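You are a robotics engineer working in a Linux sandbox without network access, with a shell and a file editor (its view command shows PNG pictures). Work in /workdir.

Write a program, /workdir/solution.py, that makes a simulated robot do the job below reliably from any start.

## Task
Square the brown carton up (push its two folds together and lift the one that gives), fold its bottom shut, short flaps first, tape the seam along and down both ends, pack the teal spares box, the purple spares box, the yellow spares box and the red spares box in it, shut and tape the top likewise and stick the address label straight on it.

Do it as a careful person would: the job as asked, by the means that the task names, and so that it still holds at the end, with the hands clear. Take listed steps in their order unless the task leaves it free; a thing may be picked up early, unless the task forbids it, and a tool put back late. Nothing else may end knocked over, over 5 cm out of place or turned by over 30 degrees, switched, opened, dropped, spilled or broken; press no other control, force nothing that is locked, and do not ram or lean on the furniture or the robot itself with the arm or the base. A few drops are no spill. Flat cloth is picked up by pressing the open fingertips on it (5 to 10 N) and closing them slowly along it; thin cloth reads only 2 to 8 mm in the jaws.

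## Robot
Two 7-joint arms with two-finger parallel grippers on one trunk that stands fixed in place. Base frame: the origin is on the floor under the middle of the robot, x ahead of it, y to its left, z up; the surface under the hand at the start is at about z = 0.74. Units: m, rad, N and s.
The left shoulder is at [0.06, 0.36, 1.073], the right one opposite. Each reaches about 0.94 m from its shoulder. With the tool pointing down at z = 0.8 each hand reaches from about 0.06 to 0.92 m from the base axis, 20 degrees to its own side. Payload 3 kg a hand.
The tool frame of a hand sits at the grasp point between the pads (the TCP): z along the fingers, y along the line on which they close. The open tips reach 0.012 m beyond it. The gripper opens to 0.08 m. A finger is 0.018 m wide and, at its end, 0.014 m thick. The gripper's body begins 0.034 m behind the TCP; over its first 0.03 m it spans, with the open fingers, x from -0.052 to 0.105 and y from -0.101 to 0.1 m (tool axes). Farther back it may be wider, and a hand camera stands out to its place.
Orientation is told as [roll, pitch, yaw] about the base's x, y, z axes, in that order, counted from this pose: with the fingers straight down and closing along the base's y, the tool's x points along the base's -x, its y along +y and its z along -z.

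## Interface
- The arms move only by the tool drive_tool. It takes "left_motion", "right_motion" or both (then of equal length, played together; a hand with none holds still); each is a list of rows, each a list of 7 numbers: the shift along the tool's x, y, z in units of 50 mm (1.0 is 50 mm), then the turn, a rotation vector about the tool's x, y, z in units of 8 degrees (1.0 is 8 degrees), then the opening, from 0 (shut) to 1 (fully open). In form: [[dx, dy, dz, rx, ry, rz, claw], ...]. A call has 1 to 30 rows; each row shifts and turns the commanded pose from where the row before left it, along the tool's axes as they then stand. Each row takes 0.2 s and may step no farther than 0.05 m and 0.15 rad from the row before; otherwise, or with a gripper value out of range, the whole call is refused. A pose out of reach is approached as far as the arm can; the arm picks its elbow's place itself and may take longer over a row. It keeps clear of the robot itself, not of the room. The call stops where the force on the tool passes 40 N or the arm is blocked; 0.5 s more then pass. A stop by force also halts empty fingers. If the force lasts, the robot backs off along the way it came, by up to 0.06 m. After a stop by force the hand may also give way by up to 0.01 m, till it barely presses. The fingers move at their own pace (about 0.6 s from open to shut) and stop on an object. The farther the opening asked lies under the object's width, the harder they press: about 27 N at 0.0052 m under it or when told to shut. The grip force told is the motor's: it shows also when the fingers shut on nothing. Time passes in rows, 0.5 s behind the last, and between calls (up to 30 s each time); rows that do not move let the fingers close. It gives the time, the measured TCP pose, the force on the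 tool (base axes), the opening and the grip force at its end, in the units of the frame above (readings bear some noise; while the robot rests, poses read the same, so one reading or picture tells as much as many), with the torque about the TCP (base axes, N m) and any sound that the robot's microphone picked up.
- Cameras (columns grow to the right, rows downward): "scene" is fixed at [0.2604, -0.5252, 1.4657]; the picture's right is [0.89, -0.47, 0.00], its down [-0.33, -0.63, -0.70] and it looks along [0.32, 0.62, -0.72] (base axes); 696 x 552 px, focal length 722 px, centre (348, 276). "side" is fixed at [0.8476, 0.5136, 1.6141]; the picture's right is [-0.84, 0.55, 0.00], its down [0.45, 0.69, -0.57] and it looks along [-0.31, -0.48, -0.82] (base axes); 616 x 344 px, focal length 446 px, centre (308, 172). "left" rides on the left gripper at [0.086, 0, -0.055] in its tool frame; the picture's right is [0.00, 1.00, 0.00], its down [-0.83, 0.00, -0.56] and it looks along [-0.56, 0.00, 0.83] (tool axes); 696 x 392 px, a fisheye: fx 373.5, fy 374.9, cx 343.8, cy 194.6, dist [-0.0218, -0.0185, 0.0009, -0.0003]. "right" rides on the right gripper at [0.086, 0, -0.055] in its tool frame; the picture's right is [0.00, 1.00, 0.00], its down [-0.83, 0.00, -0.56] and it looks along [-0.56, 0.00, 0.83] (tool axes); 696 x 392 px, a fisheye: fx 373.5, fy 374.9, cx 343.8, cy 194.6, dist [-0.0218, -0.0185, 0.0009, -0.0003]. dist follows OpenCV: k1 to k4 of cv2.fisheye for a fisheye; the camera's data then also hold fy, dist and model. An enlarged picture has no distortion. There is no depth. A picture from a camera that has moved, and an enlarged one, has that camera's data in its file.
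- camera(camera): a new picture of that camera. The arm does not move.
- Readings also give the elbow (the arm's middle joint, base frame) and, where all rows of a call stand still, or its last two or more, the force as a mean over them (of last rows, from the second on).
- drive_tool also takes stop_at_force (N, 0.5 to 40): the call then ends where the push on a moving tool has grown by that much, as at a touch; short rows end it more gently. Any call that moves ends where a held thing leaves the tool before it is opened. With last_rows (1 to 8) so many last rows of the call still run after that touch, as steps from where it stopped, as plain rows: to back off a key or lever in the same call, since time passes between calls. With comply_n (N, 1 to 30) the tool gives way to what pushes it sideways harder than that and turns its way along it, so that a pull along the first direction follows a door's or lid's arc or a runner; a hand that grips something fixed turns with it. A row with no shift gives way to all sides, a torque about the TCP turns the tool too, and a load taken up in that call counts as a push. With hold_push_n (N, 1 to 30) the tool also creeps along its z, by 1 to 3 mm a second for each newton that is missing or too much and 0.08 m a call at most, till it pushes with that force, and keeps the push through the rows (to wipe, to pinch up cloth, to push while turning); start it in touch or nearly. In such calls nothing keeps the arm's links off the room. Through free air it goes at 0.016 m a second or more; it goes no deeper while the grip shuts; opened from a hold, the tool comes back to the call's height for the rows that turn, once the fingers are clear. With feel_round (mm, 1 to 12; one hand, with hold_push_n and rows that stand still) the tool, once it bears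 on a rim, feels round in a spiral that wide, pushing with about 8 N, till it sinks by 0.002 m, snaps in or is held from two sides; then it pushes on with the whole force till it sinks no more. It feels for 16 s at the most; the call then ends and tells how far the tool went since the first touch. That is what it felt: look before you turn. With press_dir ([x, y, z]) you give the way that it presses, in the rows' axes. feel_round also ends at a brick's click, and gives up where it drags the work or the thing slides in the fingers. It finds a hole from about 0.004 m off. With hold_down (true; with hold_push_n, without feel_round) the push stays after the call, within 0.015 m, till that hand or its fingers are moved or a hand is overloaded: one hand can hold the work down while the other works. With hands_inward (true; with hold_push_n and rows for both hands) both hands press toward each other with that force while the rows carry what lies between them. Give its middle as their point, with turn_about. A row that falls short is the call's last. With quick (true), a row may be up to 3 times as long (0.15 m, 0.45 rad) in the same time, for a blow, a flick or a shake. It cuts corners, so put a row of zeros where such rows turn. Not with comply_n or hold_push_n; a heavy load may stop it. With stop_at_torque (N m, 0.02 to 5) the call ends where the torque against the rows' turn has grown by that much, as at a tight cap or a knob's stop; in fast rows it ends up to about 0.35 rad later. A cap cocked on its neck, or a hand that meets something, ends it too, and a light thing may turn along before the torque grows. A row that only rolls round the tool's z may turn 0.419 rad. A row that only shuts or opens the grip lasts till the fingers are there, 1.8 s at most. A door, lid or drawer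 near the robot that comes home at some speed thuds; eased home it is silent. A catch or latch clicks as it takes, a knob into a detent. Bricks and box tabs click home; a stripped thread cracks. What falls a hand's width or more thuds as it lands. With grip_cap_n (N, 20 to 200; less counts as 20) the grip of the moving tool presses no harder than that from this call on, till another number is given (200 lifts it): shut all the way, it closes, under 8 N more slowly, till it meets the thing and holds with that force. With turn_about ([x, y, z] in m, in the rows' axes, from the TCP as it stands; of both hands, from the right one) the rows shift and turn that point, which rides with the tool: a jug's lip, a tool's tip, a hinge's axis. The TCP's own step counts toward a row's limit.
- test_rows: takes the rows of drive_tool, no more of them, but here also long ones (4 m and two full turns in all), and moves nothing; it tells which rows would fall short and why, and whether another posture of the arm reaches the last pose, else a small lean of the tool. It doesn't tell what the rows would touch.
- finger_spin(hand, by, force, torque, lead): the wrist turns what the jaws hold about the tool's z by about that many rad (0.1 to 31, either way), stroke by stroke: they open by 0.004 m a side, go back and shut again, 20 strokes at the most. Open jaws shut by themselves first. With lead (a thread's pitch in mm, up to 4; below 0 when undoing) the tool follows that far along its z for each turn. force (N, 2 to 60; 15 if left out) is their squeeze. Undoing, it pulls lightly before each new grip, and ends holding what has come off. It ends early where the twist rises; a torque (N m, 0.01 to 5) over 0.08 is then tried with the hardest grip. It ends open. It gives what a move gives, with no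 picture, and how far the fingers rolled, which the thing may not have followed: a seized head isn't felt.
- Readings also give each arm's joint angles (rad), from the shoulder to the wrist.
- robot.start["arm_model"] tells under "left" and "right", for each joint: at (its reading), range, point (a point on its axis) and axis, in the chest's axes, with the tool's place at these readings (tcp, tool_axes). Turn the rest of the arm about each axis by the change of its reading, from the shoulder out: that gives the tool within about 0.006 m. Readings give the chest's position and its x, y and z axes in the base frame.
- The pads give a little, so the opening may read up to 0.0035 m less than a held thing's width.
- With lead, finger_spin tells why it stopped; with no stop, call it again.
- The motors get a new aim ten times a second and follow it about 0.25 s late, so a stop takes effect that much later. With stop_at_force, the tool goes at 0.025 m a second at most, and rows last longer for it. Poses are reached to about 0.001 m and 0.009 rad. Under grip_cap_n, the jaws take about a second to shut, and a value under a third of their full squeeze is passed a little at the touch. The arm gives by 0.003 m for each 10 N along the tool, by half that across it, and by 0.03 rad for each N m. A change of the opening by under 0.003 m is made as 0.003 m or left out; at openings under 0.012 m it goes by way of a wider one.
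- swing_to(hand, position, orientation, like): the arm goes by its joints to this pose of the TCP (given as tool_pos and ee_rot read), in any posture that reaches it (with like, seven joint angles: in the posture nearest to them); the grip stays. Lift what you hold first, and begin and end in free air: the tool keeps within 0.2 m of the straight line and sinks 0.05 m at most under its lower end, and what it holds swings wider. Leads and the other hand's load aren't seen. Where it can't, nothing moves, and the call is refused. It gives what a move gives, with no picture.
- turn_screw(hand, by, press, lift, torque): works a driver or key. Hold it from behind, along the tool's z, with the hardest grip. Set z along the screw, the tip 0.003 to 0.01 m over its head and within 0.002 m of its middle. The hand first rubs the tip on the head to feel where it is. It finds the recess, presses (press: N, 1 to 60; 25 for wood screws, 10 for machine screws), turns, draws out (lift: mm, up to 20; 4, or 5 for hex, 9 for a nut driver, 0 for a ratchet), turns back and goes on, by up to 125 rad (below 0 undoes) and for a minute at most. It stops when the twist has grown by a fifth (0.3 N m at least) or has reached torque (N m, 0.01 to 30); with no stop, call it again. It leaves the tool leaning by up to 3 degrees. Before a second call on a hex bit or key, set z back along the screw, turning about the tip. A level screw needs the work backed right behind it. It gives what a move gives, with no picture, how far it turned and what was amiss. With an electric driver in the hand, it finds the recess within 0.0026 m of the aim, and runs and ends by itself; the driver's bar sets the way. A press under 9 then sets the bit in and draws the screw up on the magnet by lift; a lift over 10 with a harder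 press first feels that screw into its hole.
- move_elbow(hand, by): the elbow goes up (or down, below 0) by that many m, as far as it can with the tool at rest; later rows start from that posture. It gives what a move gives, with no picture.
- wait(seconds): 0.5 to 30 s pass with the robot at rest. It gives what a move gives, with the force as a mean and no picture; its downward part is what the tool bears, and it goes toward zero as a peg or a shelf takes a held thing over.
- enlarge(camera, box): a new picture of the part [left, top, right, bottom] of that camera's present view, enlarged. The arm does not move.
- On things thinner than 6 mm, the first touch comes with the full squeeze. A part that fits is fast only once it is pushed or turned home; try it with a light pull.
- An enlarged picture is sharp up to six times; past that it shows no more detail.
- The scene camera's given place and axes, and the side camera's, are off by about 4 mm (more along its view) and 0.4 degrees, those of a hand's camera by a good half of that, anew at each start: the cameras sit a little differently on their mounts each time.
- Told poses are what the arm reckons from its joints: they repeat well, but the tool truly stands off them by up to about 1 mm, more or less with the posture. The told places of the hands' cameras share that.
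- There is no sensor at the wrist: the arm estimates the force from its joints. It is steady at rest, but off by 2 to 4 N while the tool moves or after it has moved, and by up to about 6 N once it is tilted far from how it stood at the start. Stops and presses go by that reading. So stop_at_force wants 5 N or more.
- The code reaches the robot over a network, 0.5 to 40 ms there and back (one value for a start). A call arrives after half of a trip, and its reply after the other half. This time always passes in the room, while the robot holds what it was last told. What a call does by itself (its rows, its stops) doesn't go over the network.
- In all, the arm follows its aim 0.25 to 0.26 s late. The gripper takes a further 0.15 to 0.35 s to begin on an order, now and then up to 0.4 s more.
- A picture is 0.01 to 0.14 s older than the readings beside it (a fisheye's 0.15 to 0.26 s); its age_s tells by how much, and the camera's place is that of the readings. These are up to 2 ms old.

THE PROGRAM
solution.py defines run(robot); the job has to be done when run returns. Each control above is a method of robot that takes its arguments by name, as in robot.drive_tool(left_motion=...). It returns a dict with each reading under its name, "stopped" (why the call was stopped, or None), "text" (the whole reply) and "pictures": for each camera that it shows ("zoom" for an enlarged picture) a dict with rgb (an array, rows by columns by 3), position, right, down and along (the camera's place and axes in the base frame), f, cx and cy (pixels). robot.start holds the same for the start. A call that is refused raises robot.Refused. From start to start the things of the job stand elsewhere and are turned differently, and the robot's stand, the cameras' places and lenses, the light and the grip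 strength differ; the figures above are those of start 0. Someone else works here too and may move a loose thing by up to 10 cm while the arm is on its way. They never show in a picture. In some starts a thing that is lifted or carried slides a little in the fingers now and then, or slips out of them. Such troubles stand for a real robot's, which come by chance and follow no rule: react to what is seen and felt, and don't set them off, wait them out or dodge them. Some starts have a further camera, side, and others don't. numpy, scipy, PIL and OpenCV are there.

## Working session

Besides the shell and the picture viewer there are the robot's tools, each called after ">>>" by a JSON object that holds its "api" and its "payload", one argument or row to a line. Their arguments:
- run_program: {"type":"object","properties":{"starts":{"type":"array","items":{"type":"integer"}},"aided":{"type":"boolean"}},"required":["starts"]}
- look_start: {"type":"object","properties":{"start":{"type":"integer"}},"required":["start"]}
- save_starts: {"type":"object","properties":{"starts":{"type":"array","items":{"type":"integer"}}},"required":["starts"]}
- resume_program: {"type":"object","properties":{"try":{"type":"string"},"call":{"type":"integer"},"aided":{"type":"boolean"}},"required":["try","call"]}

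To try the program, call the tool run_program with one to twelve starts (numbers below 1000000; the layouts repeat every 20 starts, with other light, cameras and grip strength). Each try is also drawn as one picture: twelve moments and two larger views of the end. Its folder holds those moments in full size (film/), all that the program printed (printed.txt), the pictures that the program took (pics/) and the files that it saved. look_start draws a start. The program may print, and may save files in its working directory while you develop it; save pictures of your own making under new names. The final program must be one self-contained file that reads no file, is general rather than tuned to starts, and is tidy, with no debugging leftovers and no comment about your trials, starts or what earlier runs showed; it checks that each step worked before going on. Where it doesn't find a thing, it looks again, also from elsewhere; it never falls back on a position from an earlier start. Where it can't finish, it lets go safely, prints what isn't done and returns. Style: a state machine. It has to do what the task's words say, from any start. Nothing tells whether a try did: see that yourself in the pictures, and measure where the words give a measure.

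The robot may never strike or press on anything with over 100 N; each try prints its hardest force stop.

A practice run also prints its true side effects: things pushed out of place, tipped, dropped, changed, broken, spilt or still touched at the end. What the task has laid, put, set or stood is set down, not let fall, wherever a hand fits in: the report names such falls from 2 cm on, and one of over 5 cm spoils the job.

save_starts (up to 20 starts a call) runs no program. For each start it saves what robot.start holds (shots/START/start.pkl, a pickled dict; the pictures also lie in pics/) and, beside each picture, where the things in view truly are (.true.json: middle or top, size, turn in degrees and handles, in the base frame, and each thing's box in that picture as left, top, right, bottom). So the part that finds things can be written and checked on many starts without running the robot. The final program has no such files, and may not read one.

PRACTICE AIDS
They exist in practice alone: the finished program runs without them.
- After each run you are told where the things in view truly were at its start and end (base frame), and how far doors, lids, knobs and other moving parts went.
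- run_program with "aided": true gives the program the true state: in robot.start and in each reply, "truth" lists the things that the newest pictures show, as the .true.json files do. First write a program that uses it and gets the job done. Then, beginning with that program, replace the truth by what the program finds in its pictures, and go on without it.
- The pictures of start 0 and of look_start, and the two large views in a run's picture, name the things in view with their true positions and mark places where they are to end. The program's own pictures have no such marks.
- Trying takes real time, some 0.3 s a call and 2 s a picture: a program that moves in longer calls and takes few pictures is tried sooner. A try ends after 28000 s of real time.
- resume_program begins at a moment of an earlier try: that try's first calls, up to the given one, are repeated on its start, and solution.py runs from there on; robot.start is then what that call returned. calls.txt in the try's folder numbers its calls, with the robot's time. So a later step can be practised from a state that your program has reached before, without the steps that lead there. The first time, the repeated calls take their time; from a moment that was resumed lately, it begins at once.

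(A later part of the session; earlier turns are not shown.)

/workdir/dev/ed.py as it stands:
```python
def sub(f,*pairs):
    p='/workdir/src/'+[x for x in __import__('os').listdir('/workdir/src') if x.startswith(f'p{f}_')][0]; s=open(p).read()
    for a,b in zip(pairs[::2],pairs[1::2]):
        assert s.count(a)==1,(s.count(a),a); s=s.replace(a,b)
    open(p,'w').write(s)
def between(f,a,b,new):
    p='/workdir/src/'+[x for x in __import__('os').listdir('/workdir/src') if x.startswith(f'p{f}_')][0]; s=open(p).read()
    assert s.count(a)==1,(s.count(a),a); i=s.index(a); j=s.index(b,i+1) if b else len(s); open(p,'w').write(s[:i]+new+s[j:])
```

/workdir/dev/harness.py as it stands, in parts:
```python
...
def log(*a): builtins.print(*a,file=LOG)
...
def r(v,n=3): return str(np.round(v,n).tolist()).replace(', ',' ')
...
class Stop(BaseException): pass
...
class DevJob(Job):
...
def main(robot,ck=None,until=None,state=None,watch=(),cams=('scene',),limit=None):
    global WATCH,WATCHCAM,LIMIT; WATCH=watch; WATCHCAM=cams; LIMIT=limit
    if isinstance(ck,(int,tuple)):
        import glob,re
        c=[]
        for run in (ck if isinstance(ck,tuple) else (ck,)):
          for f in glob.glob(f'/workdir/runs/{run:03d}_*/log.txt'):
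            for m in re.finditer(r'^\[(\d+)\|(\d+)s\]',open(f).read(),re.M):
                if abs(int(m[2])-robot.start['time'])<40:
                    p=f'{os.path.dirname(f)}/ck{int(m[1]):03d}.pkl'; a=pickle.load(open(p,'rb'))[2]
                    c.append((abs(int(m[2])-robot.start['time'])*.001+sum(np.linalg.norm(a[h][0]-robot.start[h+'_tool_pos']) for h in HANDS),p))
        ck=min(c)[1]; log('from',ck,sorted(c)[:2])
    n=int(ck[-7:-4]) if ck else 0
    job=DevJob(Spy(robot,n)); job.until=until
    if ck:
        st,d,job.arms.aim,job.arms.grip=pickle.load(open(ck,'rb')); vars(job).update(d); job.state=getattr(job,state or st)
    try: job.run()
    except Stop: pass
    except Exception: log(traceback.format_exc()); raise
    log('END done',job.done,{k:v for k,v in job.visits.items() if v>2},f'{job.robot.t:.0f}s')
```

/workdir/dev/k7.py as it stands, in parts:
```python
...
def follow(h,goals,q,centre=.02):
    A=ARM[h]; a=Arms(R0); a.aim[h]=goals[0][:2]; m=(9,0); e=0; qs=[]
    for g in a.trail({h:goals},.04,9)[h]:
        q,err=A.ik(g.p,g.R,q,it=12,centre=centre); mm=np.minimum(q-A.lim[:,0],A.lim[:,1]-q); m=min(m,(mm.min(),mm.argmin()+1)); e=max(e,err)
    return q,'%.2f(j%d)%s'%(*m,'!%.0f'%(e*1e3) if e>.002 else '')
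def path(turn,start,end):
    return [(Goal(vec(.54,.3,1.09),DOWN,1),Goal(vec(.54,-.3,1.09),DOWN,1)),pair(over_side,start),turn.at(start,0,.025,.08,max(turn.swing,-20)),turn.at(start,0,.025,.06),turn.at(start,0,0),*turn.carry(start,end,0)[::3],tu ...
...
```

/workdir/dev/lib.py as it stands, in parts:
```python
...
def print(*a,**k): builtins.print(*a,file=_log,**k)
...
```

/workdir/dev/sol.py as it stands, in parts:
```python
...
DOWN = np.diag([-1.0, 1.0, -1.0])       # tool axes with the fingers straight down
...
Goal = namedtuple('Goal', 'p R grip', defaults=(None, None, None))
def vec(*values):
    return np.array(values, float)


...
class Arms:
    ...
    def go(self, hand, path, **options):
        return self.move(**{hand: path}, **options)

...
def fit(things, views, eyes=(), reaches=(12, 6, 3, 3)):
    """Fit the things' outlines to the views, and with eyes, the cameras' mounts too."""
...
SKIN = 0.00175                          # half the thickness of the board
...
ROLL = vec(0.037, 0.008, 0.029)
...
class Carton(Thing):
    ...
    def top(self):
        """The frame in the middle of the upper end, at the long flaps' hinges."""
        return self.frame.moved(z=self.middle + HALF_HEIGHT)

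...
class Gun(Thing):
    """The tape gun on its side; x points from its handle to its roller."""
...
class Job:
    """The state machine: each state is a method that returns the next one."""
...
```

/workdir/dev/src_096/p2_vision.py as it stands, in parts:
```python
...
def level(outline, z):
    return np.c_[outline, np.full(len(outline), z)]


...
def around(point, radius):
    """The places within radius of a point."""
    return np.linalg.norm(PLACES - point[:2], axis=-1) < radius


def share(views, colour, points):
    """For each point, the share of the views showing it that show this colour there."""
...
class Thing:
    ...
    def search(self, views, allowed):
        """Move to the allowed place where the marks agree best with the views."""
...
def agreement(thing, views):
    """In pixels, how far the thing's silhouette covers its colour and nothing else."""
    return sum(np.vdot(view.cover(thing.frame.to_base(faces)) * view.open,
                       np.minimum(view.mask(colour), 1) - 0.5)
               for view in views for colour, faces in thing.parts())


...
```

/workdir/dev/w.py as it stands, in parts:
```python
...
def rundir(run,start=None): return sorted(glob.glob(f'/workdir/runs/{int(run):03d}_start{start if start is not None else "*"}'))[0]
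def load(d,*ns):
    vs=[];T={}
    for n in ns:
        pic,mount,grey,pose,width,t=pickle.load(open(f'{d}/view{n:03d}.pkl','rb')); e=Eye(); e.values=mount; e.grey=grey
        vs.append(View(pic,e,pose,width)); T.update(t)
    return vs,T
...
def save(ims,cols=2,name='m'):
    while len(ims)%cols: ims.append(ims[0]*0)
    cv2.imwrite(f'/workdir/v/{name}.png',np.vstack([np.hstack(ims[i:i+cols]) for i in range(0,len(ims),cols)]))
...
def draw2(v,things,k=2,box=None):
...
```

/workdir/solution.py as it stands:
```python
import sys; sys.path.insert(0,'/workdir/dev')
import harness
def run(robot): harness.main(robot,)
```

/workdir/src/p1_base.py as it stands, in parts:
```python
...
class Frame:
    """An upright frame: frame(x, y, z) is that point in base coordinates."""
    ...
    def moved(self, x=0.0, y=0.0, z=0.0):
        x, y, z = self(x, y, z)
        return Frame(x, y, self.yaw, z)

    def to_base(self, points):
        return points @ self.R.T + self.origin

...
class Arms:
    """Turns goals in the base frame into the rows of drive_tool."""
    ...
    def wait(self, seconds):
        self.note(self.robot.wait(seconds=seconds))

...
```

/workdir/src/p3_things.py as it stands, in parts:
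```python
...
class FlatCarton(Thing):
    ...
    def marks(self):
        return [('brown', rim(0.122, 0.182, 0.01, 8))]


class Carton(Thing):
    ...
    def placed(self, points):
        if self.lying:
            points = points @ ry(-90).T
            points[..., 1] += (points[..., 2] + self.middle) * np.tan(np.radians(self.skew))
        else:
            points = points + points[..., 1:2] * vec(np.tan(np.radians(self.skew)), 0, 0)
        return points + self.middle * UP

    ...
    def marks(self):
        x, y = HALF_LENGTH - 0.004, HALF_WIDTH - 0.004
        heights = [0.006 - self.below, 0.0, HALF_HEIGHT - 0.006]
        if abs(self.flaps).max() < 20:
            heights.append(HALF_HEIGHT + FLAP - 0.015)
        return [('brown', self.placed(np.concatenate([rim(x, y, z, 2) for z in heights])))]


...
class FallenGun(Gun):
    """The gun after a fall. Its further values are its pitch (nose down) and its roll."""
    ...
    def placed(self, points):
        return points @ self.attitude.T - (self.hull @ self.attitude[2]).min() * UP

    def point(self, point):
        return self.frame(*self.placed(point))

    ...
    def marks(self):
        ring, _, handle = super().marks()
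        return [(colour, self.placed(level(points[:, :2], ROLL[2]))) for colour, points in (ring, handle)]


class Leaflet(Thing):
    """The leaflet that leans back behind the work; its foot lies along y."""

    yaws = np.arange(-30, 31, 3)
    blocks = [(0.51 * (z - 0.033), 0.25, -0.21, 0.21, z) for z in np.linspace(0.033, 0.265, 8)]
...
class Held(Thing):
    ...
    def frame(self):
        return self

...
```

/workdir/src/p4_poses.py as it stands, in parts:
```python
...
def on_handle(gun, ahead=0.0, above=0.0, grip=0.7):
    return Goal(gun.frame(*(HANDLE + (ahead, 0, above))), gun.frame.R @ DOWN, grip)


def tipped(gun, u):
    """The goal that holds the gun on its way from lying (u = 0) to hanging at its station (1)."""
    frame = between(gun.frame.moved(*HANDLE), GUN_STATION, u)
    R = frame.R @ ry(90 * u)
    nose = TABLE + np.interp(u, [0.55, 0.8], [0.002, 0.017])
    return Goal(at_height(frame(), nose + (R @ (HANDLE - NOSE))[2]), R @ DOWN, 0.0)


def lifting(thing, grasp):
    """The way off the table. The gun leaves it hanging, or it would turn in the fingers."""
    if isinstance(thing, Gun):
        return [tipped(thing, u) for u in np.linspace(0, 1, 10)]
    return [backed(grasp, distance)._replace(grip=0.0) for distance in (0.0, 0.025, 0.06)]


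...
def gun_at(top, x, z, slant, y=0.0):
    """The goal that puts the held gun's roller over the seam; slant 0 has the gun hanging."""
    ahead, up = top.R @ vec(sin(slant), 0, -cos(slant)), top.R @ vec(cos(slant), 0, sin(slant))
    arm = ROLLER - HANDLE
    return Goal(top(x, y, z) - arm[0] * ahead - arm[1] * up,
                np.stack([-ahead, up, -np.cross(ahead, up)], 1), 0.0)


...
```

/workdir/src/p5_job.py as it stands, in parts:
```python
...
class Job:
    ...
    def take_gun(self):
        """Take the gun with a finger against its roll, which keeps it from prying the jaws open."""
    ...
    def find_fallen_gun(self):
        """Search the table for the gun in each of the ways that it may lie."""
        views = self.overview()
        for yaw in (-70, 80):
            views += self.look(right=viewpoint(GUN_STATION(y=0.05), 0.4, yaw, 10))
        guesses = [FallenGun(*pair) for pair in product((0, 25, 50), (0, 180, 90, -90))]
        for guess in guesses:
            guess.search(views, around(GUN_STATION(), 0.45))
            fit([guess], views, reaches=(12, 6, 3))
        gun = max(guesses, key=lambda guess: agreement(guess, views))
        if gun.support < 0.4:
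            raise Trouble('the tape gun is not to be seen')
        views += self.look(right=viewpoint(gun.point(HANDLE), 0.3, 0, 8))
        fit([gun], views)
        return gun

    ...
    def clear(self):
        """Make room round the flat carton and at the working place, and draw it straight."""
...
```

```bash
cd /workdir && dev/S && cd dev && cat > k10.py <<'E'
from k7 import *
q0=Arms.USUAL_JOINTS*vec(-1,1,-1,1,-1,1,1)
for x,y,yaw in ((.542,-.321,23),(.542,-.42,23),(.707,-.46,4),(.676,-.484,-9),(.6,-.495,31),(.627,-.47,-2),(.72,-.55,-10)):
    g=Gun(x,y,yaw); top=Frame(.535,-.09,27,.924); top2=Frame(.535,-.09,27,.846)
    up=[Goal(vec(.54,-.3,1.09),DOWN,1),on_handle(g,0,.2),*lifting(g,None)]
    q,a=follow('right',up,q0); out=[a,q.round(1)]
    for t in (top,top2):
        P=[up[-1],gun_at(t,.06,.04,10,y=-.18),gun_at(t,.15,.03,0,y=-.05),gun_at(t,.13,-.042,5),gun_at(t,.11,.01,5),gun_at(t,-.11,.01,5),gun_at(t,-.11,.01,72),gun_at(t,-.13,-.042,72),gun_at(t,-.13,-.042,36),gun_at(t,-.16,-.042,36,y=-.135),*up[::-1]]
        out.append(follow('right',P,q)[1])
    print(x,y,yaw,*out)
E
python3 k10.py
cat >> harness.py <<'E'

def gun_truth(s):
    s.robot.camera(camera='right'); g=s.robot.T.get('red tape gun'); return {k:g[k] for k in('centre','yaw','tilt','handles')}
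_ffg=Job.find_fallen_gun
def ffg(s):
    s.robot.T.pop('red tape gun',None)
    try: g=_ffg(s)
    finally: t=s.robot.T.get('red tape gun'); log('      TRUE',t and [t[k] for k in('centre','yaw','tilt','handles')])
    log('      FALLEN',r(g.point(vec(0,0,.029))),r(g.values[2:],0),r(g.point(vec(-.093,-.017,.029))),f's{g.support:.2f}'); return g
DevJob.find_fallen_gun=ffg
DROPS=[]
def drops(s):
    log(f'[{s.robot.n}|{s.robot.t:.0f}s] drops')
    if not DROPS: raise Stop()
    u=DROPS.pop(0); s.visits.clear(); top=s.carton.top.moved(z=SKIN); arms=s.arms
    gun=s.gun; way=lifting(gun,None); old=sol.lifting
    if u<1: sol.lifting=lambda t,g:[tipped(t,v) for v in np.linspace(0,u,8)]
    try: s.take_gun()
    finally: sol.lifting=old
    if u>1:
        P=[way[-1],gun_at(top,.06,.04,10,y=-.18),gun_at(top,.15,.03,0,y=-.05),gun_at(top,-.16,-.042,36,y=-.135),way[-1]]
        k=int(u)-1; a,b=P[k],P[k+1]; f=u-int(u)
        if k>=1: arms.go('right',a if k==1 else [P[1],a])
        arms.go('right',Goal(a.p+f*(b.p-a.p),a.R@(Rotation.from_matrix(a.R.T@b.R)**f).as_matrix()),hold=2)
    log('   DROP',u,r(arms.aim['right'][0])); p,R=arms.aim['right']
    arms.go('right',[Goal(grip=.4),Goal(grip=.4),Goal(p-.04*R[:,2])],step=.05); arms.wait(2); s.held=None; s.gun.dropped=True
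    return s.drops
DevJob.drops=drops
E
cd ..; dev/S "ck='/workdir/runs/096_start47/ck104.pkl',state='drops'"; sed -i "s/^def run(robot): harness/harness.DROPS+=[.6,.8,1.0,1.5,1.99]\n&/" solution.py; cat solution.py; python3 - <<'E'
import re
p='/workdir/dev/harness.py'; s=open(p).read()
s=s.replace("job.state=getattr(job,state or st)","job.state=getattr(job,state or st)\n        if job.gun_place is None: job.gun_place=Gun(*job.gun.values)")
open(p,'w').write(s)
E
```

```text
0.542 -0.321 23 0.51(j4) [-0.4  0.9  0.   1.3  0.9  2.2  0.7] 0.28(j4) 0.35(j4)
0.542 -0.42 23 0.54(j4) [-0.3  0.9 -0.1  1.3  1.   2.2  0.7] 0.28(j4) 0.35(j4)
0.707 -0.46 4 0.77(j2) [-0.5  0.9  0.1  1.3  0.9  2.1  0.7] 0.28(j4) 0.34(j4)
0.676 -0.484 -9 0.78(j2) [-0.5  0.9  0.2  1.3  0.9  2.1  0.7] 0.28(j4) 0.34(j4)
0.6 -0.495 31 0.76(j4) [-0.3  0.9 -0.1  1.3  1.   2.2  0.6] 0.28(j4) 0.35(j4)
0.627 -0.47 -2 0.77(j4) [-0.4  0.9  0.1  1.3  0.9  2.1  0.7] 0.28(j4) 0.34(j4)
0.72 -0.55 -10 0.76(j2) [-0.5  0.9  0.2  1.3  0.9  2.1  0.7] 0.28(j4) 0.34(j4)
import sys; sys.path.insert(0,'/workdir/dev')
import harness
harness.DROPS+=[.6,.8,1.0,1.5,1.99]
def run(robot): harness.main(robot,ck='/workdir/runs/096_start47/ck104.pkl',state='drops')
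```

```bash
cd /workdir && for s in 51 44 40 50 58; do echo $s $(grep -E "^\[.*(tape|finish|clear|pack)$" runs/096_start$s/log.txt | tr '\n' ' '); done; cat > dev/D <<'E'
#!/bin/bash
# D "drops list" : stub for the drop experiment
cd /workdir; dev/S "ck=96,state='drops'"; sed -i "s/^def run(robot): harness/harness.DROPS+=[$1]\n&/" solution.py
E
chmod +x dev/D; dev/D .6,.8,1.0,1.5,1.99
```

```text
51 [16|25s] clear [104|280s] tape [162|397s] check_tape [246|565s] pack [275|617s] pack [305|676s] pack [334|725s] pack [364|784s] pack [400|892s] tape [459|1011s] check_tape [501|1101s] finish
44 [16|25s] clear [38|57s] clear [60|91s] clear [82|123s] clear [96|148s] clear [184|404s] tape [242|517s] check_tape [326|685s] pack [355|734s] pack [385|790s] pack [414|841s] pack [444|898s] pack [480|1002s] tape [538|1119s] check_tape [580|1208s] finish
40 [16|25s] clear [42|70s] clear [65|109s] clear [153|362s] tape [211|478s] check_tape [295|645s] pack [324|696s] pack [354|753s] pack [383|804s] pack [413|862s] pack [449|966s] tape [506|1084s] check_tape [548|1173s] finish [569|1212s] finish [597|1254s] finish [625|1298s] finish [653|1342s] finish
50 [16|25s] clear [30|51s] clear [118|309s] tape [139|347s] tape [197|463s] check_tape [281|633s] pack [310|684s] pack [340|744s] pack [369|793s] pack [399|850s] pack [435|956s] tape [492|1073s] check_tape [534|1164s] finish
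58 [16|25s] clear [42|69s] clear [65|108s] clear [87|141s] clear [175|397s] tape [233|513s] check_tape [317|682s] pack [341|720s] pack [370|770s] pack [400|828s] pack [429|876s] pack [459|933s] pack [495|1040s] tape [550|1151s] tape [579|1197s] tape [608|1242s] tape [637|1288s] tape [666|1333s] tape
```

>>> {"api": "resume_program", "payload": {
  "try": "096_start51",
  "call": 104,
  "aided": true
}}

```text
start 51: the program ran to its end; ended at 771 s after 215 calls; force stops 0; side effects: none; picture: runs/097_start51/film.png
truly, at the start (base frame, m): brown carton middle [0.564, 0.011, 0.742], turned -89.0 degrees; teal spares box middle [0.421, 0.177, 0.76], turned 23.0 degrees; brown carton inside top [0.519, 0.01, 0.823], turned -89.0 degrees; purple spares box middle [0.588, 0.235, 0.761], turned -69.0 degrees; yellow spares box middle [0.425, 0.283, 0.756], turned -21.0 degrees; red spares box middle [0.471, 0.38, 0.752], turned 71.0 degrees; address label middle [0.708, 0.23, 0.815], turned -71.0 degrees; brown carton back wall middle [0.566, -0.149, 0.751], turned to 178.0 degrees (shut 90.0, open 0.0); brown carton back bottom flap middle [0.474, -0.15, 0.751], turned to 0.0 degrees (shut 90.0, open 0.0); brown carton right bottom flap middle [0.478, -0.18, 0.745], turned to -0.0 degrees (shut 90.0, open 0.0); brown carton right wall middle [0.566, -0.179, 0.745], turned to 2.0 degrees (shut 90.0, open 0.0); brown carton back top flap middle [0.657, -0.148, 0.751], turned to 0.0 degrees (shut 90.0, open 0.0); brown carton front bottom flap middle [0.473, 0.01, 0.742], turned to 0.0 degrees (shut 90.0, open 0.0); brown carton right top flap middle [0.653, -0.178, 0.745], turned to -0.0 degrees (shut 90.0, open 0.0); brown carton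 left bottom flap middle [0.476, 0.04, 0.748], turned to 0.0 degrees (shut 90.0, open 0.0); brown carton left wall middle [0.564, 0.041, 0.748], turned to 2.0 degrees (shut 90.0, open 0.0)
truly, at the end (base frame, m): brown carton middle [0.495, -0.02, 0.871], turned -153.0 degrees; teal spares box middle [0.421, 0.177, 0.76], turned 23.0 degrees; brown carton inside top [0.532, -0.093, 0.916], turned -153.0 degrees; purple spares box middle [0.588, 0.235, 0.761], turned -69.0 degrees; yellow spares box middle [0.425, 0.283, 0.756], turned -21.0 degrees; red spares box middle [0.471, 0.38, 0.752], turned 71.0 degrees; address label middle [0.708, 0.23, 0.815], turned -71.0 degrees; brown carton back bottom flap middle [0.552, -0.139, 0.947], turned to 52.2 degrees (shut 90.0, open 0.0); brown carton right bottom flap middle [0.467, -0.127, 0.92], turned to 88.1 degrees (shut 90.0, open 0.0); brown carton back wall middle [0.566, -0.168, 0.871], turned to 91.2 degrees (shut 90.0, open 0.0); brown carton right wall middle [0.431, -0.144, 0.871], turned to 88.8 degrees (shut 90.0, open 0.0); brown carton front bottom flap middle [0.509, -0.048, 0.948], turned to 50.1 degrees (shut 90.0, open 0.0); brown carton left bottom flap middle [0.594, -0.062, 0.913], turned to 96.9 degrees (shut 90.0, open 0.0); brown carton back top flap middle [0.566, -0.167, 0.78], turned to 1.3 degrees (shut 90.0, open 0.0); brown carton left wall middle [0.631, -0.044, 0.871], turned to 88.8 degrees (shut 90.0, open 0.0); red tape gun middle [0.53, -0.449, 0.769], turned -37.0 degrees
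truly, parts that move: brown carton back wall turns from 90 (shut) to 0 (open) degrees: 178 at the start, 45 to 178 on the way, 91.2 at the end; brown carton back bottom flap turns from 90 (shut) to 0 (open) degrees: 0 at the start, -29.6 to 88.5 on the way, 52.2 at the end; brown carton right bottom flap turns from 90 (shut) to 0 (open) degrees: -0 at the start, -0 to 143.2 on the way, 88.1 at the end; brown carton right wall turns from 90 (shut) to 0 (open) degrees: 2 at the start, 2 to 135 on the way, 88.8 at the end; brown carton back top flap turns from 90 (shut) to 0 (open) degrees: 0 at the start, -0.2 to 1.3 on the way, 1.3 at the end; brown carton front bottom flap turns from 90 (shut) to 0 (open) degrees: 0 at the start, -27.5 to 85.2 on the way, 50.1 at the end; brown carton right top flap turns from 90 (shut) to 0 (open) degrees: -0 at the start, -0 to -0 on the way, 0 at the end; brown carton left bottom flap turns from 90 (shut) to 0 (open) degrees: 0 at the start, 0 to 159 on the way, 96.9 at the end
right_gun: the tape gun is not to be seen
right_gun: the tape gun is not to be seen
right_gun: the tape gun is not to be seen
right_gun: the right hand did not get hold of the tape gun
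right_gun: the tape gun is not to be seen
right_gun: the tape gun is not to be seen
right_gun: the tape gun is not to be seen
right_gun: the right hand did not get hold of the tape gun
right_gun: the right hand did not get hold of the tape gun
right_gun: the tape gun is not to be seen
right_gun: the right hand did not get hold of the tape gun
right_gun: the tape gun is not to be seen
Not done: put the tape gun back, fold its bottom shut, tape its bottom, pack the boxes, fold its top shut, tape its top, stick the label on
```

```bash
cd /workdir && dev/L | cut -c1-190 | grep -v -E ' near | held '
```

```text
== /workdir/runs/097_start51
from /workdir/runs/096_start51/ck104.pkl [(np.float64(0.0006155870949147437), '/workdir/runs/096_start51/ck104.pkl'), (np.float64(0.0013365058181991835), '/workdir/runs/096_start46/ck104.pkl
[104|280s] drops
   DROP 0.6 [0.613 -0.411 0.909]
[119|312s] right_gun
      TRUE [[0.53, -0.449, 0.769], -37.0, 0, [[0.444, -0.407, 0.769]]]
!! right_gun: the tape gun is not to be seen
[133|342s] right_gun
      TRUE [[0.53, -0.449, 0.769], -37.0, 0, [[0.444, -0.407, 0.769]]]
!! right_gun: the tape gun is not to be seen
[147|371s] right_gun
      TRUE [[0.53, -0.449, 0.769], -37.0, 0, [[0.444, -0.407, 0.769]]]
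!! right_gun: the tape gun is not to be seen
[161|400s] right_gun
      TRUE [[0.53, -0.449, 0.769], -37.0, 0, [[0.444, -0.407, 0.769]]]
      FALLEN [0.865 -0.656 0.859] [-63.0 45.0 198.0] [0.851 -0.593 0.928] s0.54
!! right_gun: the right hand did not get hold of the tape gun
[183|451s] right_gun
      TRUE [[0.53, -0.449, 0.769], -37.0, 0, [[0.444, -0.407, 0.769]]]
!! right_gun: the tape gun is not to be seen
[197|483s] right_gun
      TRUE [[0.53, -0.449, 0.769], -37.0, 0, [[0.444, -0.407, 0.769]]]
!! right_gun: the tape gun is not to be seen
[211|514s] right_gun
      TRUE [[0.53, -0.449, 0.769], -37.0, 0, [[0.444, -0.407, 0.769]]]
!! right_gun: the tape gun is not to be seen
[225|545s] right_gun
      TRUE [[0.53, -0.449, 0.769], -37.0, 0, [[0.444, -0.407, 0.769]]]
      FALLEN [0.867 -0.655 0.859] [-64.0 45.0 197.0] [0.854 -0.593 0.929] s0.53
!! right_gun: the right hand did not get hold of the tape gun
[247|597s] right_gun
      TRUE [[0.53, -0.449, 0.769], -37.0, 0, [[0.444, -0.407, 0.769]]]
      FALLEN [0.866 -0.657 0.859] [-64.0 46.0 199.0] [0.854 -0.596 0.929] s0.59
!! right_gun: the right hand did not get hold of the tape gun
[269|651s] right_gun
      TRUE [[0.53, -0.449, 0.769], -37.0, 0, [[0.444, -0.407, 0.769]]]
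!! right_gun: the tape gun is not to be seen
[283|684s] right_gun
      TRUE [[0.53, -0.449, 0.769], -37.0, 0, [[0.444, -0.407, 0.769]]]
      FALLEN [0.869 -0.654 0.861] [-66.0 46.0 196.0] [0.859 -0.591 0.931] s0.57
!! right_gun: the right hand did not get hold of the tape gun
[305|738s] right_gun
      TRUE [[0.53, -0.449, 0.769], -37.0, 0, [[0.444, -0.407, 0.769]]]
!! right_gun: the tape gun is not to be seen
!! Not done: put the tape gun back, fold its bottom shut, tape its bottom, pack the boxes, fold its top shut, tape its top, stick the label on
END done 1 {('right_gun', 0, 4): 13} 771s
```

```bash
cd /workdir/dev && cat > g1.py <<'E'
from w import *
import os
d=rundir(sys.argv[1],sys.argv[2]); n=int(sys.argv[3]); ns=[i for i in range(n,n+14) if os.path.exists(f'{d}/view{i:03d}.pkl')][:6]
views,T=load(d,*ns); g=T.get('red tape gun'); print(ns,g and [g[k] for k in('centre','yaw','tilt','handles')])
t=time.time()
G=[FallenGun(*pair) for pair in product((0,25,50),(0,180,90,-90))]
for g in G:
    g.search(views,around(GUN_STATION(),.45)); v=g.values.copy()
    fit([g],views,reaches=(12,6,3))
    ins=[np.nanmean(share(views,c,g.frame.to_base(p))) for c,p in g.marks()]
    print(v.round(2),g.values.round(2),'s%.2f'%g.support,'a%.0f'%agreement(g,views),np.round(ins,2))
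print(time.time()-t)
g=max(G,key=lambda g:g.support)
ims=[]
for v in views:
    im=draw2(v,[g],k=1); ims.append(im)
save(ims,2)
E
python3 g1.py 97 51 119
```

```text
[121, 122, 124, 125, 127, 129] [[0.53, -0.449, 0.769], -37.0, 0, [[0.444, -0.407, 0.769]]]
[  0.53  -0.46 -35.     0.     0.  ] [  0.53  -0.45 -35.81  -0.51  -0.64] s0.66 a-894 [0.25 0.93]
[  0.54  -0.45 -15.     0.   180.  ] [  0.53  -0.45 -12.83  -0.46 176.02] s0.44 a-4157 [0.25 0.72]
[  0.54  -0.42 -30.     0.    90.  ] [  0.54  -0.43 -33.88  -6.05  71.52] s0.42 a-5100 [0.14 0.9 ]
[  0.51  -0.47 -35.     0.   -90.  ] [  0.51  -0.47 -27.98 -16.56 -89.82] s0.33 a-5502 [0.18 0.95]
[  0.89  -0.63 -75.    25.     0.  ] [  0.9   -0.6  -77.43  43.04   7.54] s0.39 a-1836 [1. 0.]
[  0.55  -0.44 -20.    25.   180.  ] [  0.55  -0.45 -19.98  16.48 179.91] s0.27 a-9704 [0.42 0.54]
[  0.89  -0.03 165.    25.    90.  ] [  0.89  -0.04 170.44  28.07  95.2 ] s0.38 a-242 [ 0. nan]
[   0.89   -0.63 -155.     25.    -90.  ] [   0.88   -0.62 -158.16   22.69  -77.79] s0.25 a-1384 [0.3 0. ]
[   0.85   -0.61 -100.     50.      0.  ] [   0.84   -0.61 -103.78   44.38   -9.74] s0.65 a-1696 [1. 0.]
[  0.86  -0.63 -45.    50.   180.  ] [  0.87  -0.67 -57.01  41.98 194.37] s0.32 a-292 [0.93 0.  ]
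[   0.84   -0.63 -170.     50.     90.  ] [   0.84   -0.61 -167.01   41.     91.24] s0.09 a-3992 [0.29 0.  ]
[  0.57  -0.45 -35.    50.   -90.  ] [  0.56  -0.46 -44.2   52.04 -95.25] s0.23 a-13434 [0.11 0.59]
11.038891553878784/workdir/dev/g1.py:10: RuntimeWarning: Mean of empty slice
  ins=[np.nanmean(share(views,c,g.frame.to_base(p))) for c,p in g.marks()]
```

View /workdir/v/m.png

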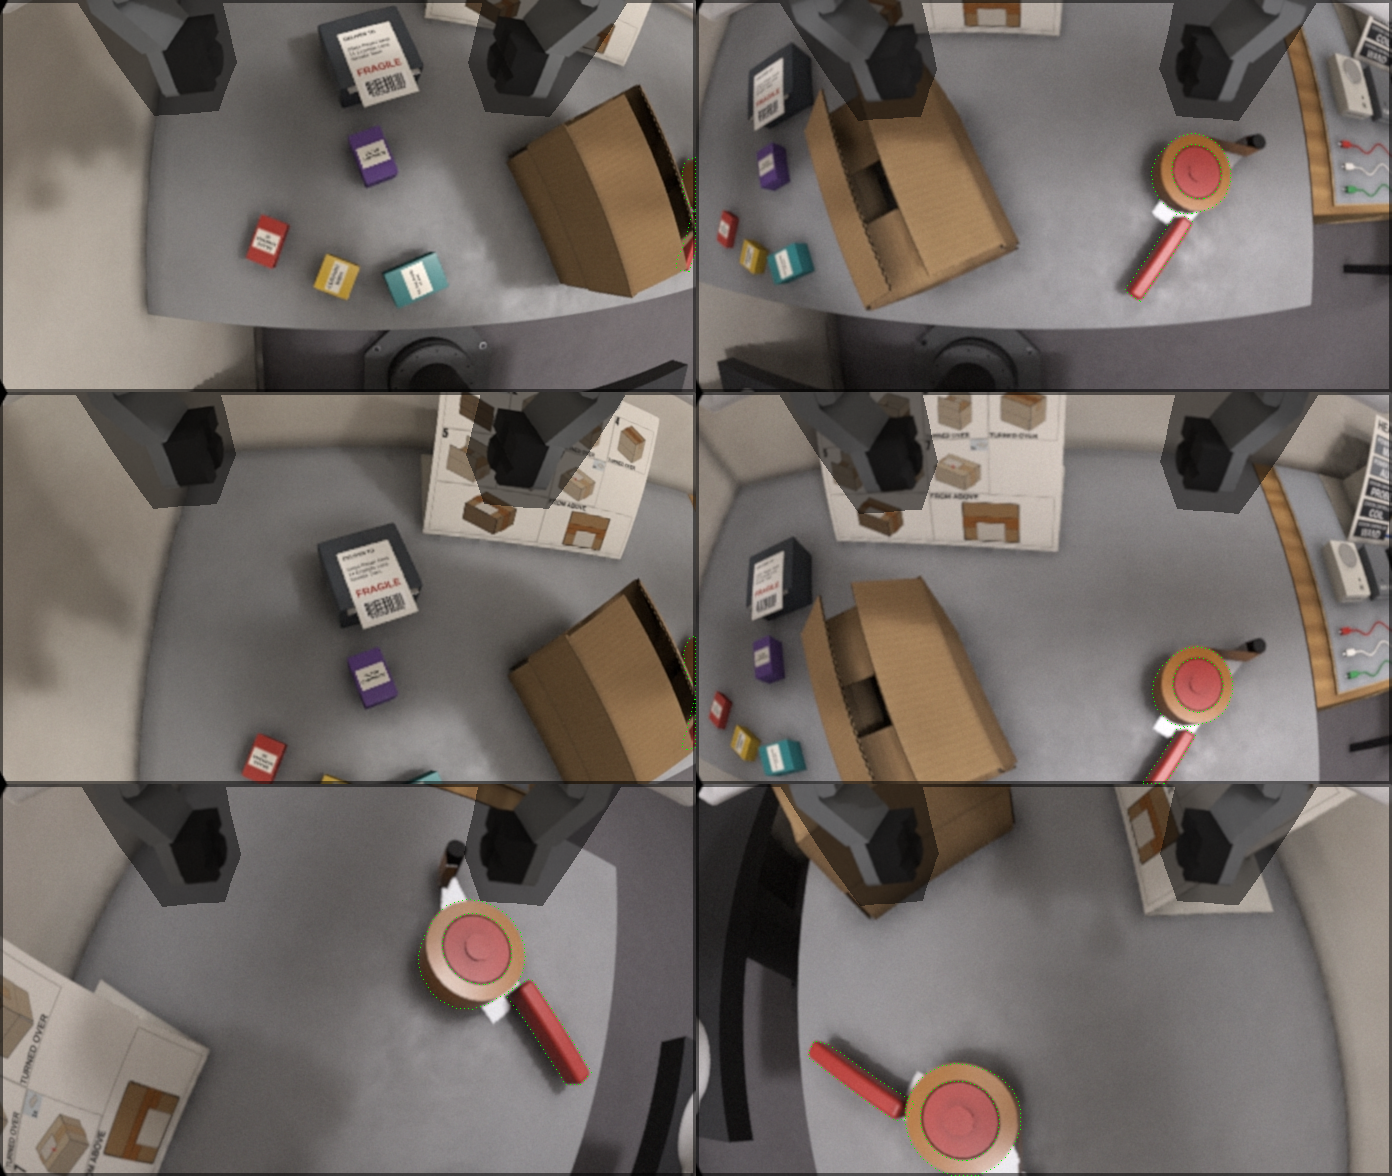

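```bash
cd /workdir/dev && python3 - <<'E'
from ed import *
sub(3,"""        ring, _, handle = super().marks()
        return [(colour, self.placed(level(points[:, :2], ROLL[2]))) for colour, points in (ring, handle)]
""","""        return [(colour, self.placed(level(points[:, :2], ROLL[2])))
                for colour, points in super().marks()]

    def likeness(self, views):
        handle = self.frame.to_base(self.marks()[-1][1])
        return self.support * np.nan_to_num(share(views, 'red', handle)).mean()
""")
sub(5,"""        gun = max(guesses, key=lambda guess: agreement(guess, views))
        if gun.support < 0.4:
""","""        gun = max(guesses, key=lambda guess: guess.likeness(views))
        if gun.likeness(views) < 0.25:
""")
E
sed -i "s/'a%.0f'%agreement(g,views),np.round(ins,2)/'l%.2f'%g.likeness(views)/; /ins=/d; s/key=lambda g:g.support/key=lambda g:g.likeness(views)/" g1.py; cd ..; dev/D .6,.8,1.0,1.5,1.99; sed -i "s/f's{g.support:.2f}'); return g/f's{g.support:.2f}',GL); return g/" dev/harness.py; cat >> dev/harness.py <<'E'
GL=[]
_lk=FallenGun.likeness
def lk(g,v):
    x=_lk(g,v); GL.append(round(float(x),2)); GL[:]=sorted(set(GL))[-3:]; return x
FallenGun.likeness=lk
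E
sed -i "s/    s.robot.T.pop('red tape gun',None)/    s.robot.T.pop('red tape gun',None); GL.clear()/" dev/harness.py; cd dev; python3 g1.py 97 51 119 | head -5
```

```text
[121, 122, 124, 125, 127, 129] [[0.53, -0.449, 0.769], -37.0, 0, [[0.444, -0.407, 0.769]]]
[  0.53  -0.46 -35.     0.     0.  ] [  0.53  -0.45 -35.81  -0.51  -0.64] s0.66 l0.61
[  0.53  -0.45 -15.     0.   180.  ] [  0.53  -0.45 -12.29  -0.48 175.75] s0.46 l0.32
[  0.54  -0.42 -30.     0.    90.  ] [  0.54  -0.43 -33.85  -6.03  71.63] s0.41 l0.37
[  0.51  -0.47 -35.     0.   -90.  ] [  0.51  -0.47 -27.98 -16.56 -89.82] s0.33 l0.31
```

>>> {"api": "resume_program", "payload": {
  "try": "096_start51",
  "call": 104,
  "aided": true
}}

```text
start 51: the program ran to its end; ended at 893 s after 243 calls; force stops 0; side effects: none; picture: runs/098_start51/film.png
truly, at the start (base frame, m): brown carton middle [0.564, 0.011, 0.742], turned -89.0 degrees; teal spares box middle [0.421, 0.177, 0.76], turned 23.0 degrees; brown carton inside top [0.519, 0.01, 0.823], turned -89.0 degrees; purple spares box middle [0.588, 0.235, 0.761], turned -69.0 degrees; yellow spares box middle [0.425, 0.283, 0.756], turned -21.0 degrees; red spares box middle [0.471, 0.38, 0.752], turned 71.0 degrees; address label middle [0.708, 0.23, 0.815], turned -71.0 degrees; brown carton back wall middle [0.566, -0.149, 0.751], turned to 178.0 degrees (shut 90.0, open 0.0); brown carton back bottom flap middle [0.474, -0.15, 0.751], turned to 0.0 degrees (shut 90.0, open 0.0); brown carton right bottom flap middle [0.478, -0.18, 0.745], turned to -0.0 degrees (shut 90.0, open 0.0); brown carton right wall middle [0.566, -0.179, 0.745], turned to 2.0 degrees (shut 90.0, open 0.0); brown carton back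 top flap middle [0.657, -0.148, 0.751], turned to 0.0 degrees (shut 90.0, open 0.0); brown carton front bottom flap middle [0.473, 0.01, 0.742], turned to 0.0 degrees (shut 90.0, open 0.0); brown carton right top flap middle [0.653, -0.178, 0.745], turned to -0.0 degrees (shut 90.0, open 0.0); brown carton left bottom flap middle [0.476, 0.04, 0.748], turned to 0.0 degrees (shut 90.0, open 0.0); brown carton left wall middle [0.564, 0.041, 0.748], turned to 2.0 degrees (shut 90.0, open 0.0)
truly, at the end (base frame, m): brown carton middle [0.495, -0.02, 0.871], turned -153.0 degrees; teal spares box middle [0.421, 0.177, 0.76], turned 23.0 degrees; brown carton inside top [0.532, -0.093, 0.916], turned -153.0 degrees; purple spares box middle [0.588, 0.235, 0.761], turned -69.0 degrees; yellow spares box middle [0.425, 0.283, 0.756], turned -21.0 degrees; red spares box middle [0.471, 0.38, 0.752], turned 71.0 degrees; address label middle [0.708, 0.23, 0.815], turned -71.0 degrees; brown carton back bottom flap middle [0.552, -0.139, 0.947], turned to 52.2 degrees (shut 90.0, open 0.0); brown carton right bottom flap middle [0.467, -0.127, 0.92], turned to 88.1 degrees (shut 90.0, open 0.0); brown carton back wall middle [0.566, -0.168, 0.871], turned to 91.2 degrees (shut 90.0, open 0.0); brown carton right wall middle [0.431, -0.144, 0.871], turned to 88.8 degrees (shut 90.0, open 0.0); brown carton front bottom flap middle [0.509, -0.048, 0.948], turned to 50.1 degrees (shut 90.0, open 0.0); brown carton left bottom flap middle [0.594, -0.062, 0.913], turned to 96.9 degrees (shut 90.0, open 0.0); brown carton back top flap middle [0.566, -0.167, 0.78], turned to 1.3 degrees (shut 90.0, open 0.0); red tape gun middle [0.525, -0.416, 0.769], turned -18.0 degrees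; brown carton left wall middle [0.631, -0.044, 0.871], turned to 88.8 degrees (shut 90.0, open 0.0)
truly, parts that move: brown carton back wall turns from 90 (shut) to 0 (open) degrees: 178 at the start, 91.2 to 178 on the way, 91.2 at the end; brown carton back bottom flap turns from 90 (shut) to 0 (open) degrees: 0 at the start, 0 to 52.2 on the way, 52.2 at the end; brown carton right bottom flap turns from 90 (shut) to 0 (open) degrees: -0 at the start, -0 to 88.1 on the way, 88.1 at the end; brown carton right wall turns from 90 (shut) to 0 (open) degrees: 2 at the start, 2 to 88.8 on the way, 88.8 at the end; brown carton back top flap turns from 90 (shut) to 0 (open) degrees: 0 at the start, 0 to 1.3 on the way, 1.3 at the end; brown carton front bottom flap turns from 90 (shut) to 0 (open) degrees: 0 at the start, 0 to 50.1 on the way, 50.1 at the end; brown carton right top flap turns from 90 (shut) to 0 (open) degrees: -0 at the start, -0 to -0 on the way, 0 at the end; brown carton left bottom flap turns from 90 (shut) to 0 (open) degrees: 0 at the start, 0 to 96.9 on the way, 96.9 at the end
right_gun: a pose was out of reach
right_gun: a pose was out of reach
right_gun: a pose was out of reach
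right_gun: a pose was out of reach
right_gun: a pose was out of reach
right_gun: a pose was out of reach
right_gun: a pose was out of reach
right_gun: a pose was out of reach
right_gun: a pose was out of reach
right_gun: a pose was out of reach
right_gun: a pose was out of reach
right_gun: a pose was out of reach
Not done: put the tape gun back, fold its bottom shut, tape its bottom, pack the boxes, fold its top shut, tape its top, stick the label on
```

```bash
cd /workdir && dev/L | cut -c1-190 | grep -v -E ' near | held |^from'
```

```text
== /workdir/runs/098_start51
[104|280s] drops
   DROP 0.6 [0.613 -0.411 0.909]
[119|312s] right_gun
      TRUE [[0.525, -0.416, 0.769], -18.0, 0, [[0.43, -0.404, 0.769]]]
      FALLEN [0.524 -0.415 0.769] [-17.0 -0.0 -0.0] [0.43 -0.404 0.769] s0.70 [0.33, 0.6, 0.65]
    132 right_gun:1666 drive_tool   ['right hand out of reach, approached as far as the arm can: row 15 (row 15: joint 4 at its end (1 is at the shoulder); short by 0.006 m and 0.0 rad)']
!! right_gun: a pose was out of reach
[138|360s] right_gun
      TRUE [[0.525, -0.416, 0.769], -18.0, 0, [[0.43, -0.404, 0.769]]]
      FALLEN [0.524 -0.415 0.769] [-17.0 -0.0 -0.0] [0.43 -0.404 0.769] s0.70 [0.35, 0.58, 0.62]
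    151 right_gun:1666 drive_tool   ['right hand out of reach, approached as far as the arm can: row 15 (row 15: joint 4 at its end (1 is at the shoulder); short by 0.006 m and 0.0 rad)']
!! right_gun: a pose was out of reach
[157|408s] right_gun
      TRUE [[0.525, -0.416, 0.769], -18.0, 0, [[0.43, -0.404, 0.769]]]
      FALLEN [0.524 -0.415 0.77] [-17.0 -0.0 -1.0] [0.43 -0.404 0.77] s0.70 [0.36, 0.58, 0.59]
    170 right_gun:1666 drive_tool   ['right hand out of reach, approached as far as the arm can: row 15 (row 15: joint 4 at its end (1 is at the shoulder); short by 0.005 m and 0.0 rad)']
!! right_gun: a pose was out of reach
[176|456s] right_gun
      TRUE [[0.525, -0.416, 0.769], -18.0, 0, [[0.43, -0.404, 0.769]]]
      FALLEN [0.524 -0.415 0.77] [-17.0 -0.0 -1.0] [0.43 -0.404 0.77] s0.70 [0.37, 0.61, 0.65]
    189 right_gun:1666 drive_tool   ['right hand out of reach, approached as far as the arm can: row 15 (row 15: joint 4 at its end (1 is at the shoulder); short by 0.006 m and 0.0 rad)']
!! right_gun: a pose was out of reach
[195|504s] right_gun
      TRUE [[0.525, -0.416, 0.769], -18.0, 0, [[0.43, -0.404, 0.769]]]
      FALLEN [0.524 -0.415 0.769] [-17.0 -0.0 -0.0] [0.43 -0.404 0.769] s0.70 [0.35, 0.6, 0.63]
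    208 right_gun:1666 drive_tool   ['right hand out of reach, approached as far as the arm can: row 15 (row 15: joint 4 at its end (1 is at the shoulder); short by 0.006 m and 0.0 rad)']
!! right_gun: a pose was out of reach
[214|552s] right_gun
      TRUE [[0.525, -0.416, 0.769], -18.0, 0, [[0.43, -0.404, 0.769]]]
      FALLEN [0.524 -0.415 0.769] [-17.0 -0.0 -0.0] [0.43 -0.404 0.77] s0.71 [0.35, 0.6, 0.62]
    227 right_gun:1666 drive_tool   ['right hand out of reach, approached as far as the arm can: row 15 (row 15: joint 4 at its end (1 is at the shoulder); short by 0.007 m and 0.0 rad)']
!! right_gun: a pose was out of reach
[233|600s] right_gun
      TRUE [[0.525, -0.416, 0.769], -18.0, 0, [[0.43, -0.404, 0.769]]]
      FALLEN [0.524 -0.415 0.769] [-17.0 -0.0 -0.0] [0.43 -0.404 0.769] s0.71 [0.35, 0.6, 0.62]
    246 right_gun:1666 drive_tool   ['right hand out of reach, approached as far as the arm can: row 15 (row 15: joint 4 at its end (1 is at the shoulder); short by 0.006 m and 0.0 rad)']
!! right_gun: a pose was out of reach
[252|648s] right_gun
      TRUE [[0.525, -0.416, 0.769], -18.0, 0, [[0.43, -0.404, 0.769]]]
      FALLEN [0.524 -0.415 0.77] [-17.0 -0.0 -1.0] [0.43 -0.404 0.77] s0.71 [0.36, 0.59, 0.62]
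    265 right_gun:1666 drive_tool   ['right hand out of reach, approached as far as the arm can: row 15 (row 15: joint 4 at its end (1 is at the shoulder); short by 0.006 m and 0.0 rad)']
!! right_gun: a pose was out of reach
[271|697s] right_gun
      TRUE [[0.525, -0.416, 0.769], -18.0, 0, [[0.43, -0.404, 0.769]]]
      FALLEN [0.523 -0.415 0.769] [-17.0 -0.0 -0.0] [0.43 -0.404 0.769] s0.71 [0.37, 0.62, 0.64]
    284 right_gun:1666 drive_tool   ['right hand out of reach, approached as far as the arm can: row 15 (row 15: joint 4 at its end (1 is at the shoulder); short by 0.006 m and 0.0 rad)']
!! right_gun: a pose was out of reach
[290|747s] right_gun
      TRUE [[0.525, -0.416, 0.769], -18.0, 0, [[0.43, -0.404, 0.769]]]
      FALLEN [0.524 -0.415 0.769] [-17.0 -0.0 -0.0] [0.43 -0.404 0.769] s0.70 [0.34, 0.6, 0.63]
    303 right_gun:1666 drive_tool   ['right hand out of reach, approached as far as the arm can: row 15 (row 15: joint 4 at its end (1 is at the shoulder); short by 0.006 m and 0.0 rad)']
!! right_gun: a pose was out of reach
[309|796s] right_gun
      TRUE [[0.525, -0.416, 0.769], -18.0, 0, [[0.43, -0.404, 0.769]]]
      FALLEN [0.524 -0.415 0.769] [-17.0 -0.0 -0.0] [0.43 -0.404 0.769] s0.70 [0.35, 0.6, 0.63]
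    322 right_gun:1666 drive_tool   ['right hand out of reach, approached as far as the arm can: row 15 (row 15: joint 4 at its end (1 is at the shoulder); short by 0.006 m and 0.0 rad)']
!! right_gun: a pose was out of reach
[328|845s] right_gun
      TRUE [[0.525, -0.416, 0.769], -18.0, 0, [[0.43, -0.404, 0.769]]]
      FALLEN [0.524 -0.415 0.769] [-17.0 -0.0 -0.0] [0.43 -0.404 0.769] s0.70 [0.35, 0.58, 0.6]
    341 right_gun:1666 drive_tool   ['right hand out of reach, approached as far as the arm can: row 15 (row 15: joint 4 at its end (1 is at the shoulder); short by 0.006 m and 0.0 rad)']
!! right_gun: a pose was out of reach
!! Not done: put the tape gun back, fold its bottom shut, tape its bottom, pack the boxes, fold its top shut, tape its top, stick the label on
END done 1 {('right_gun', 0, 4): 13} 893s
```

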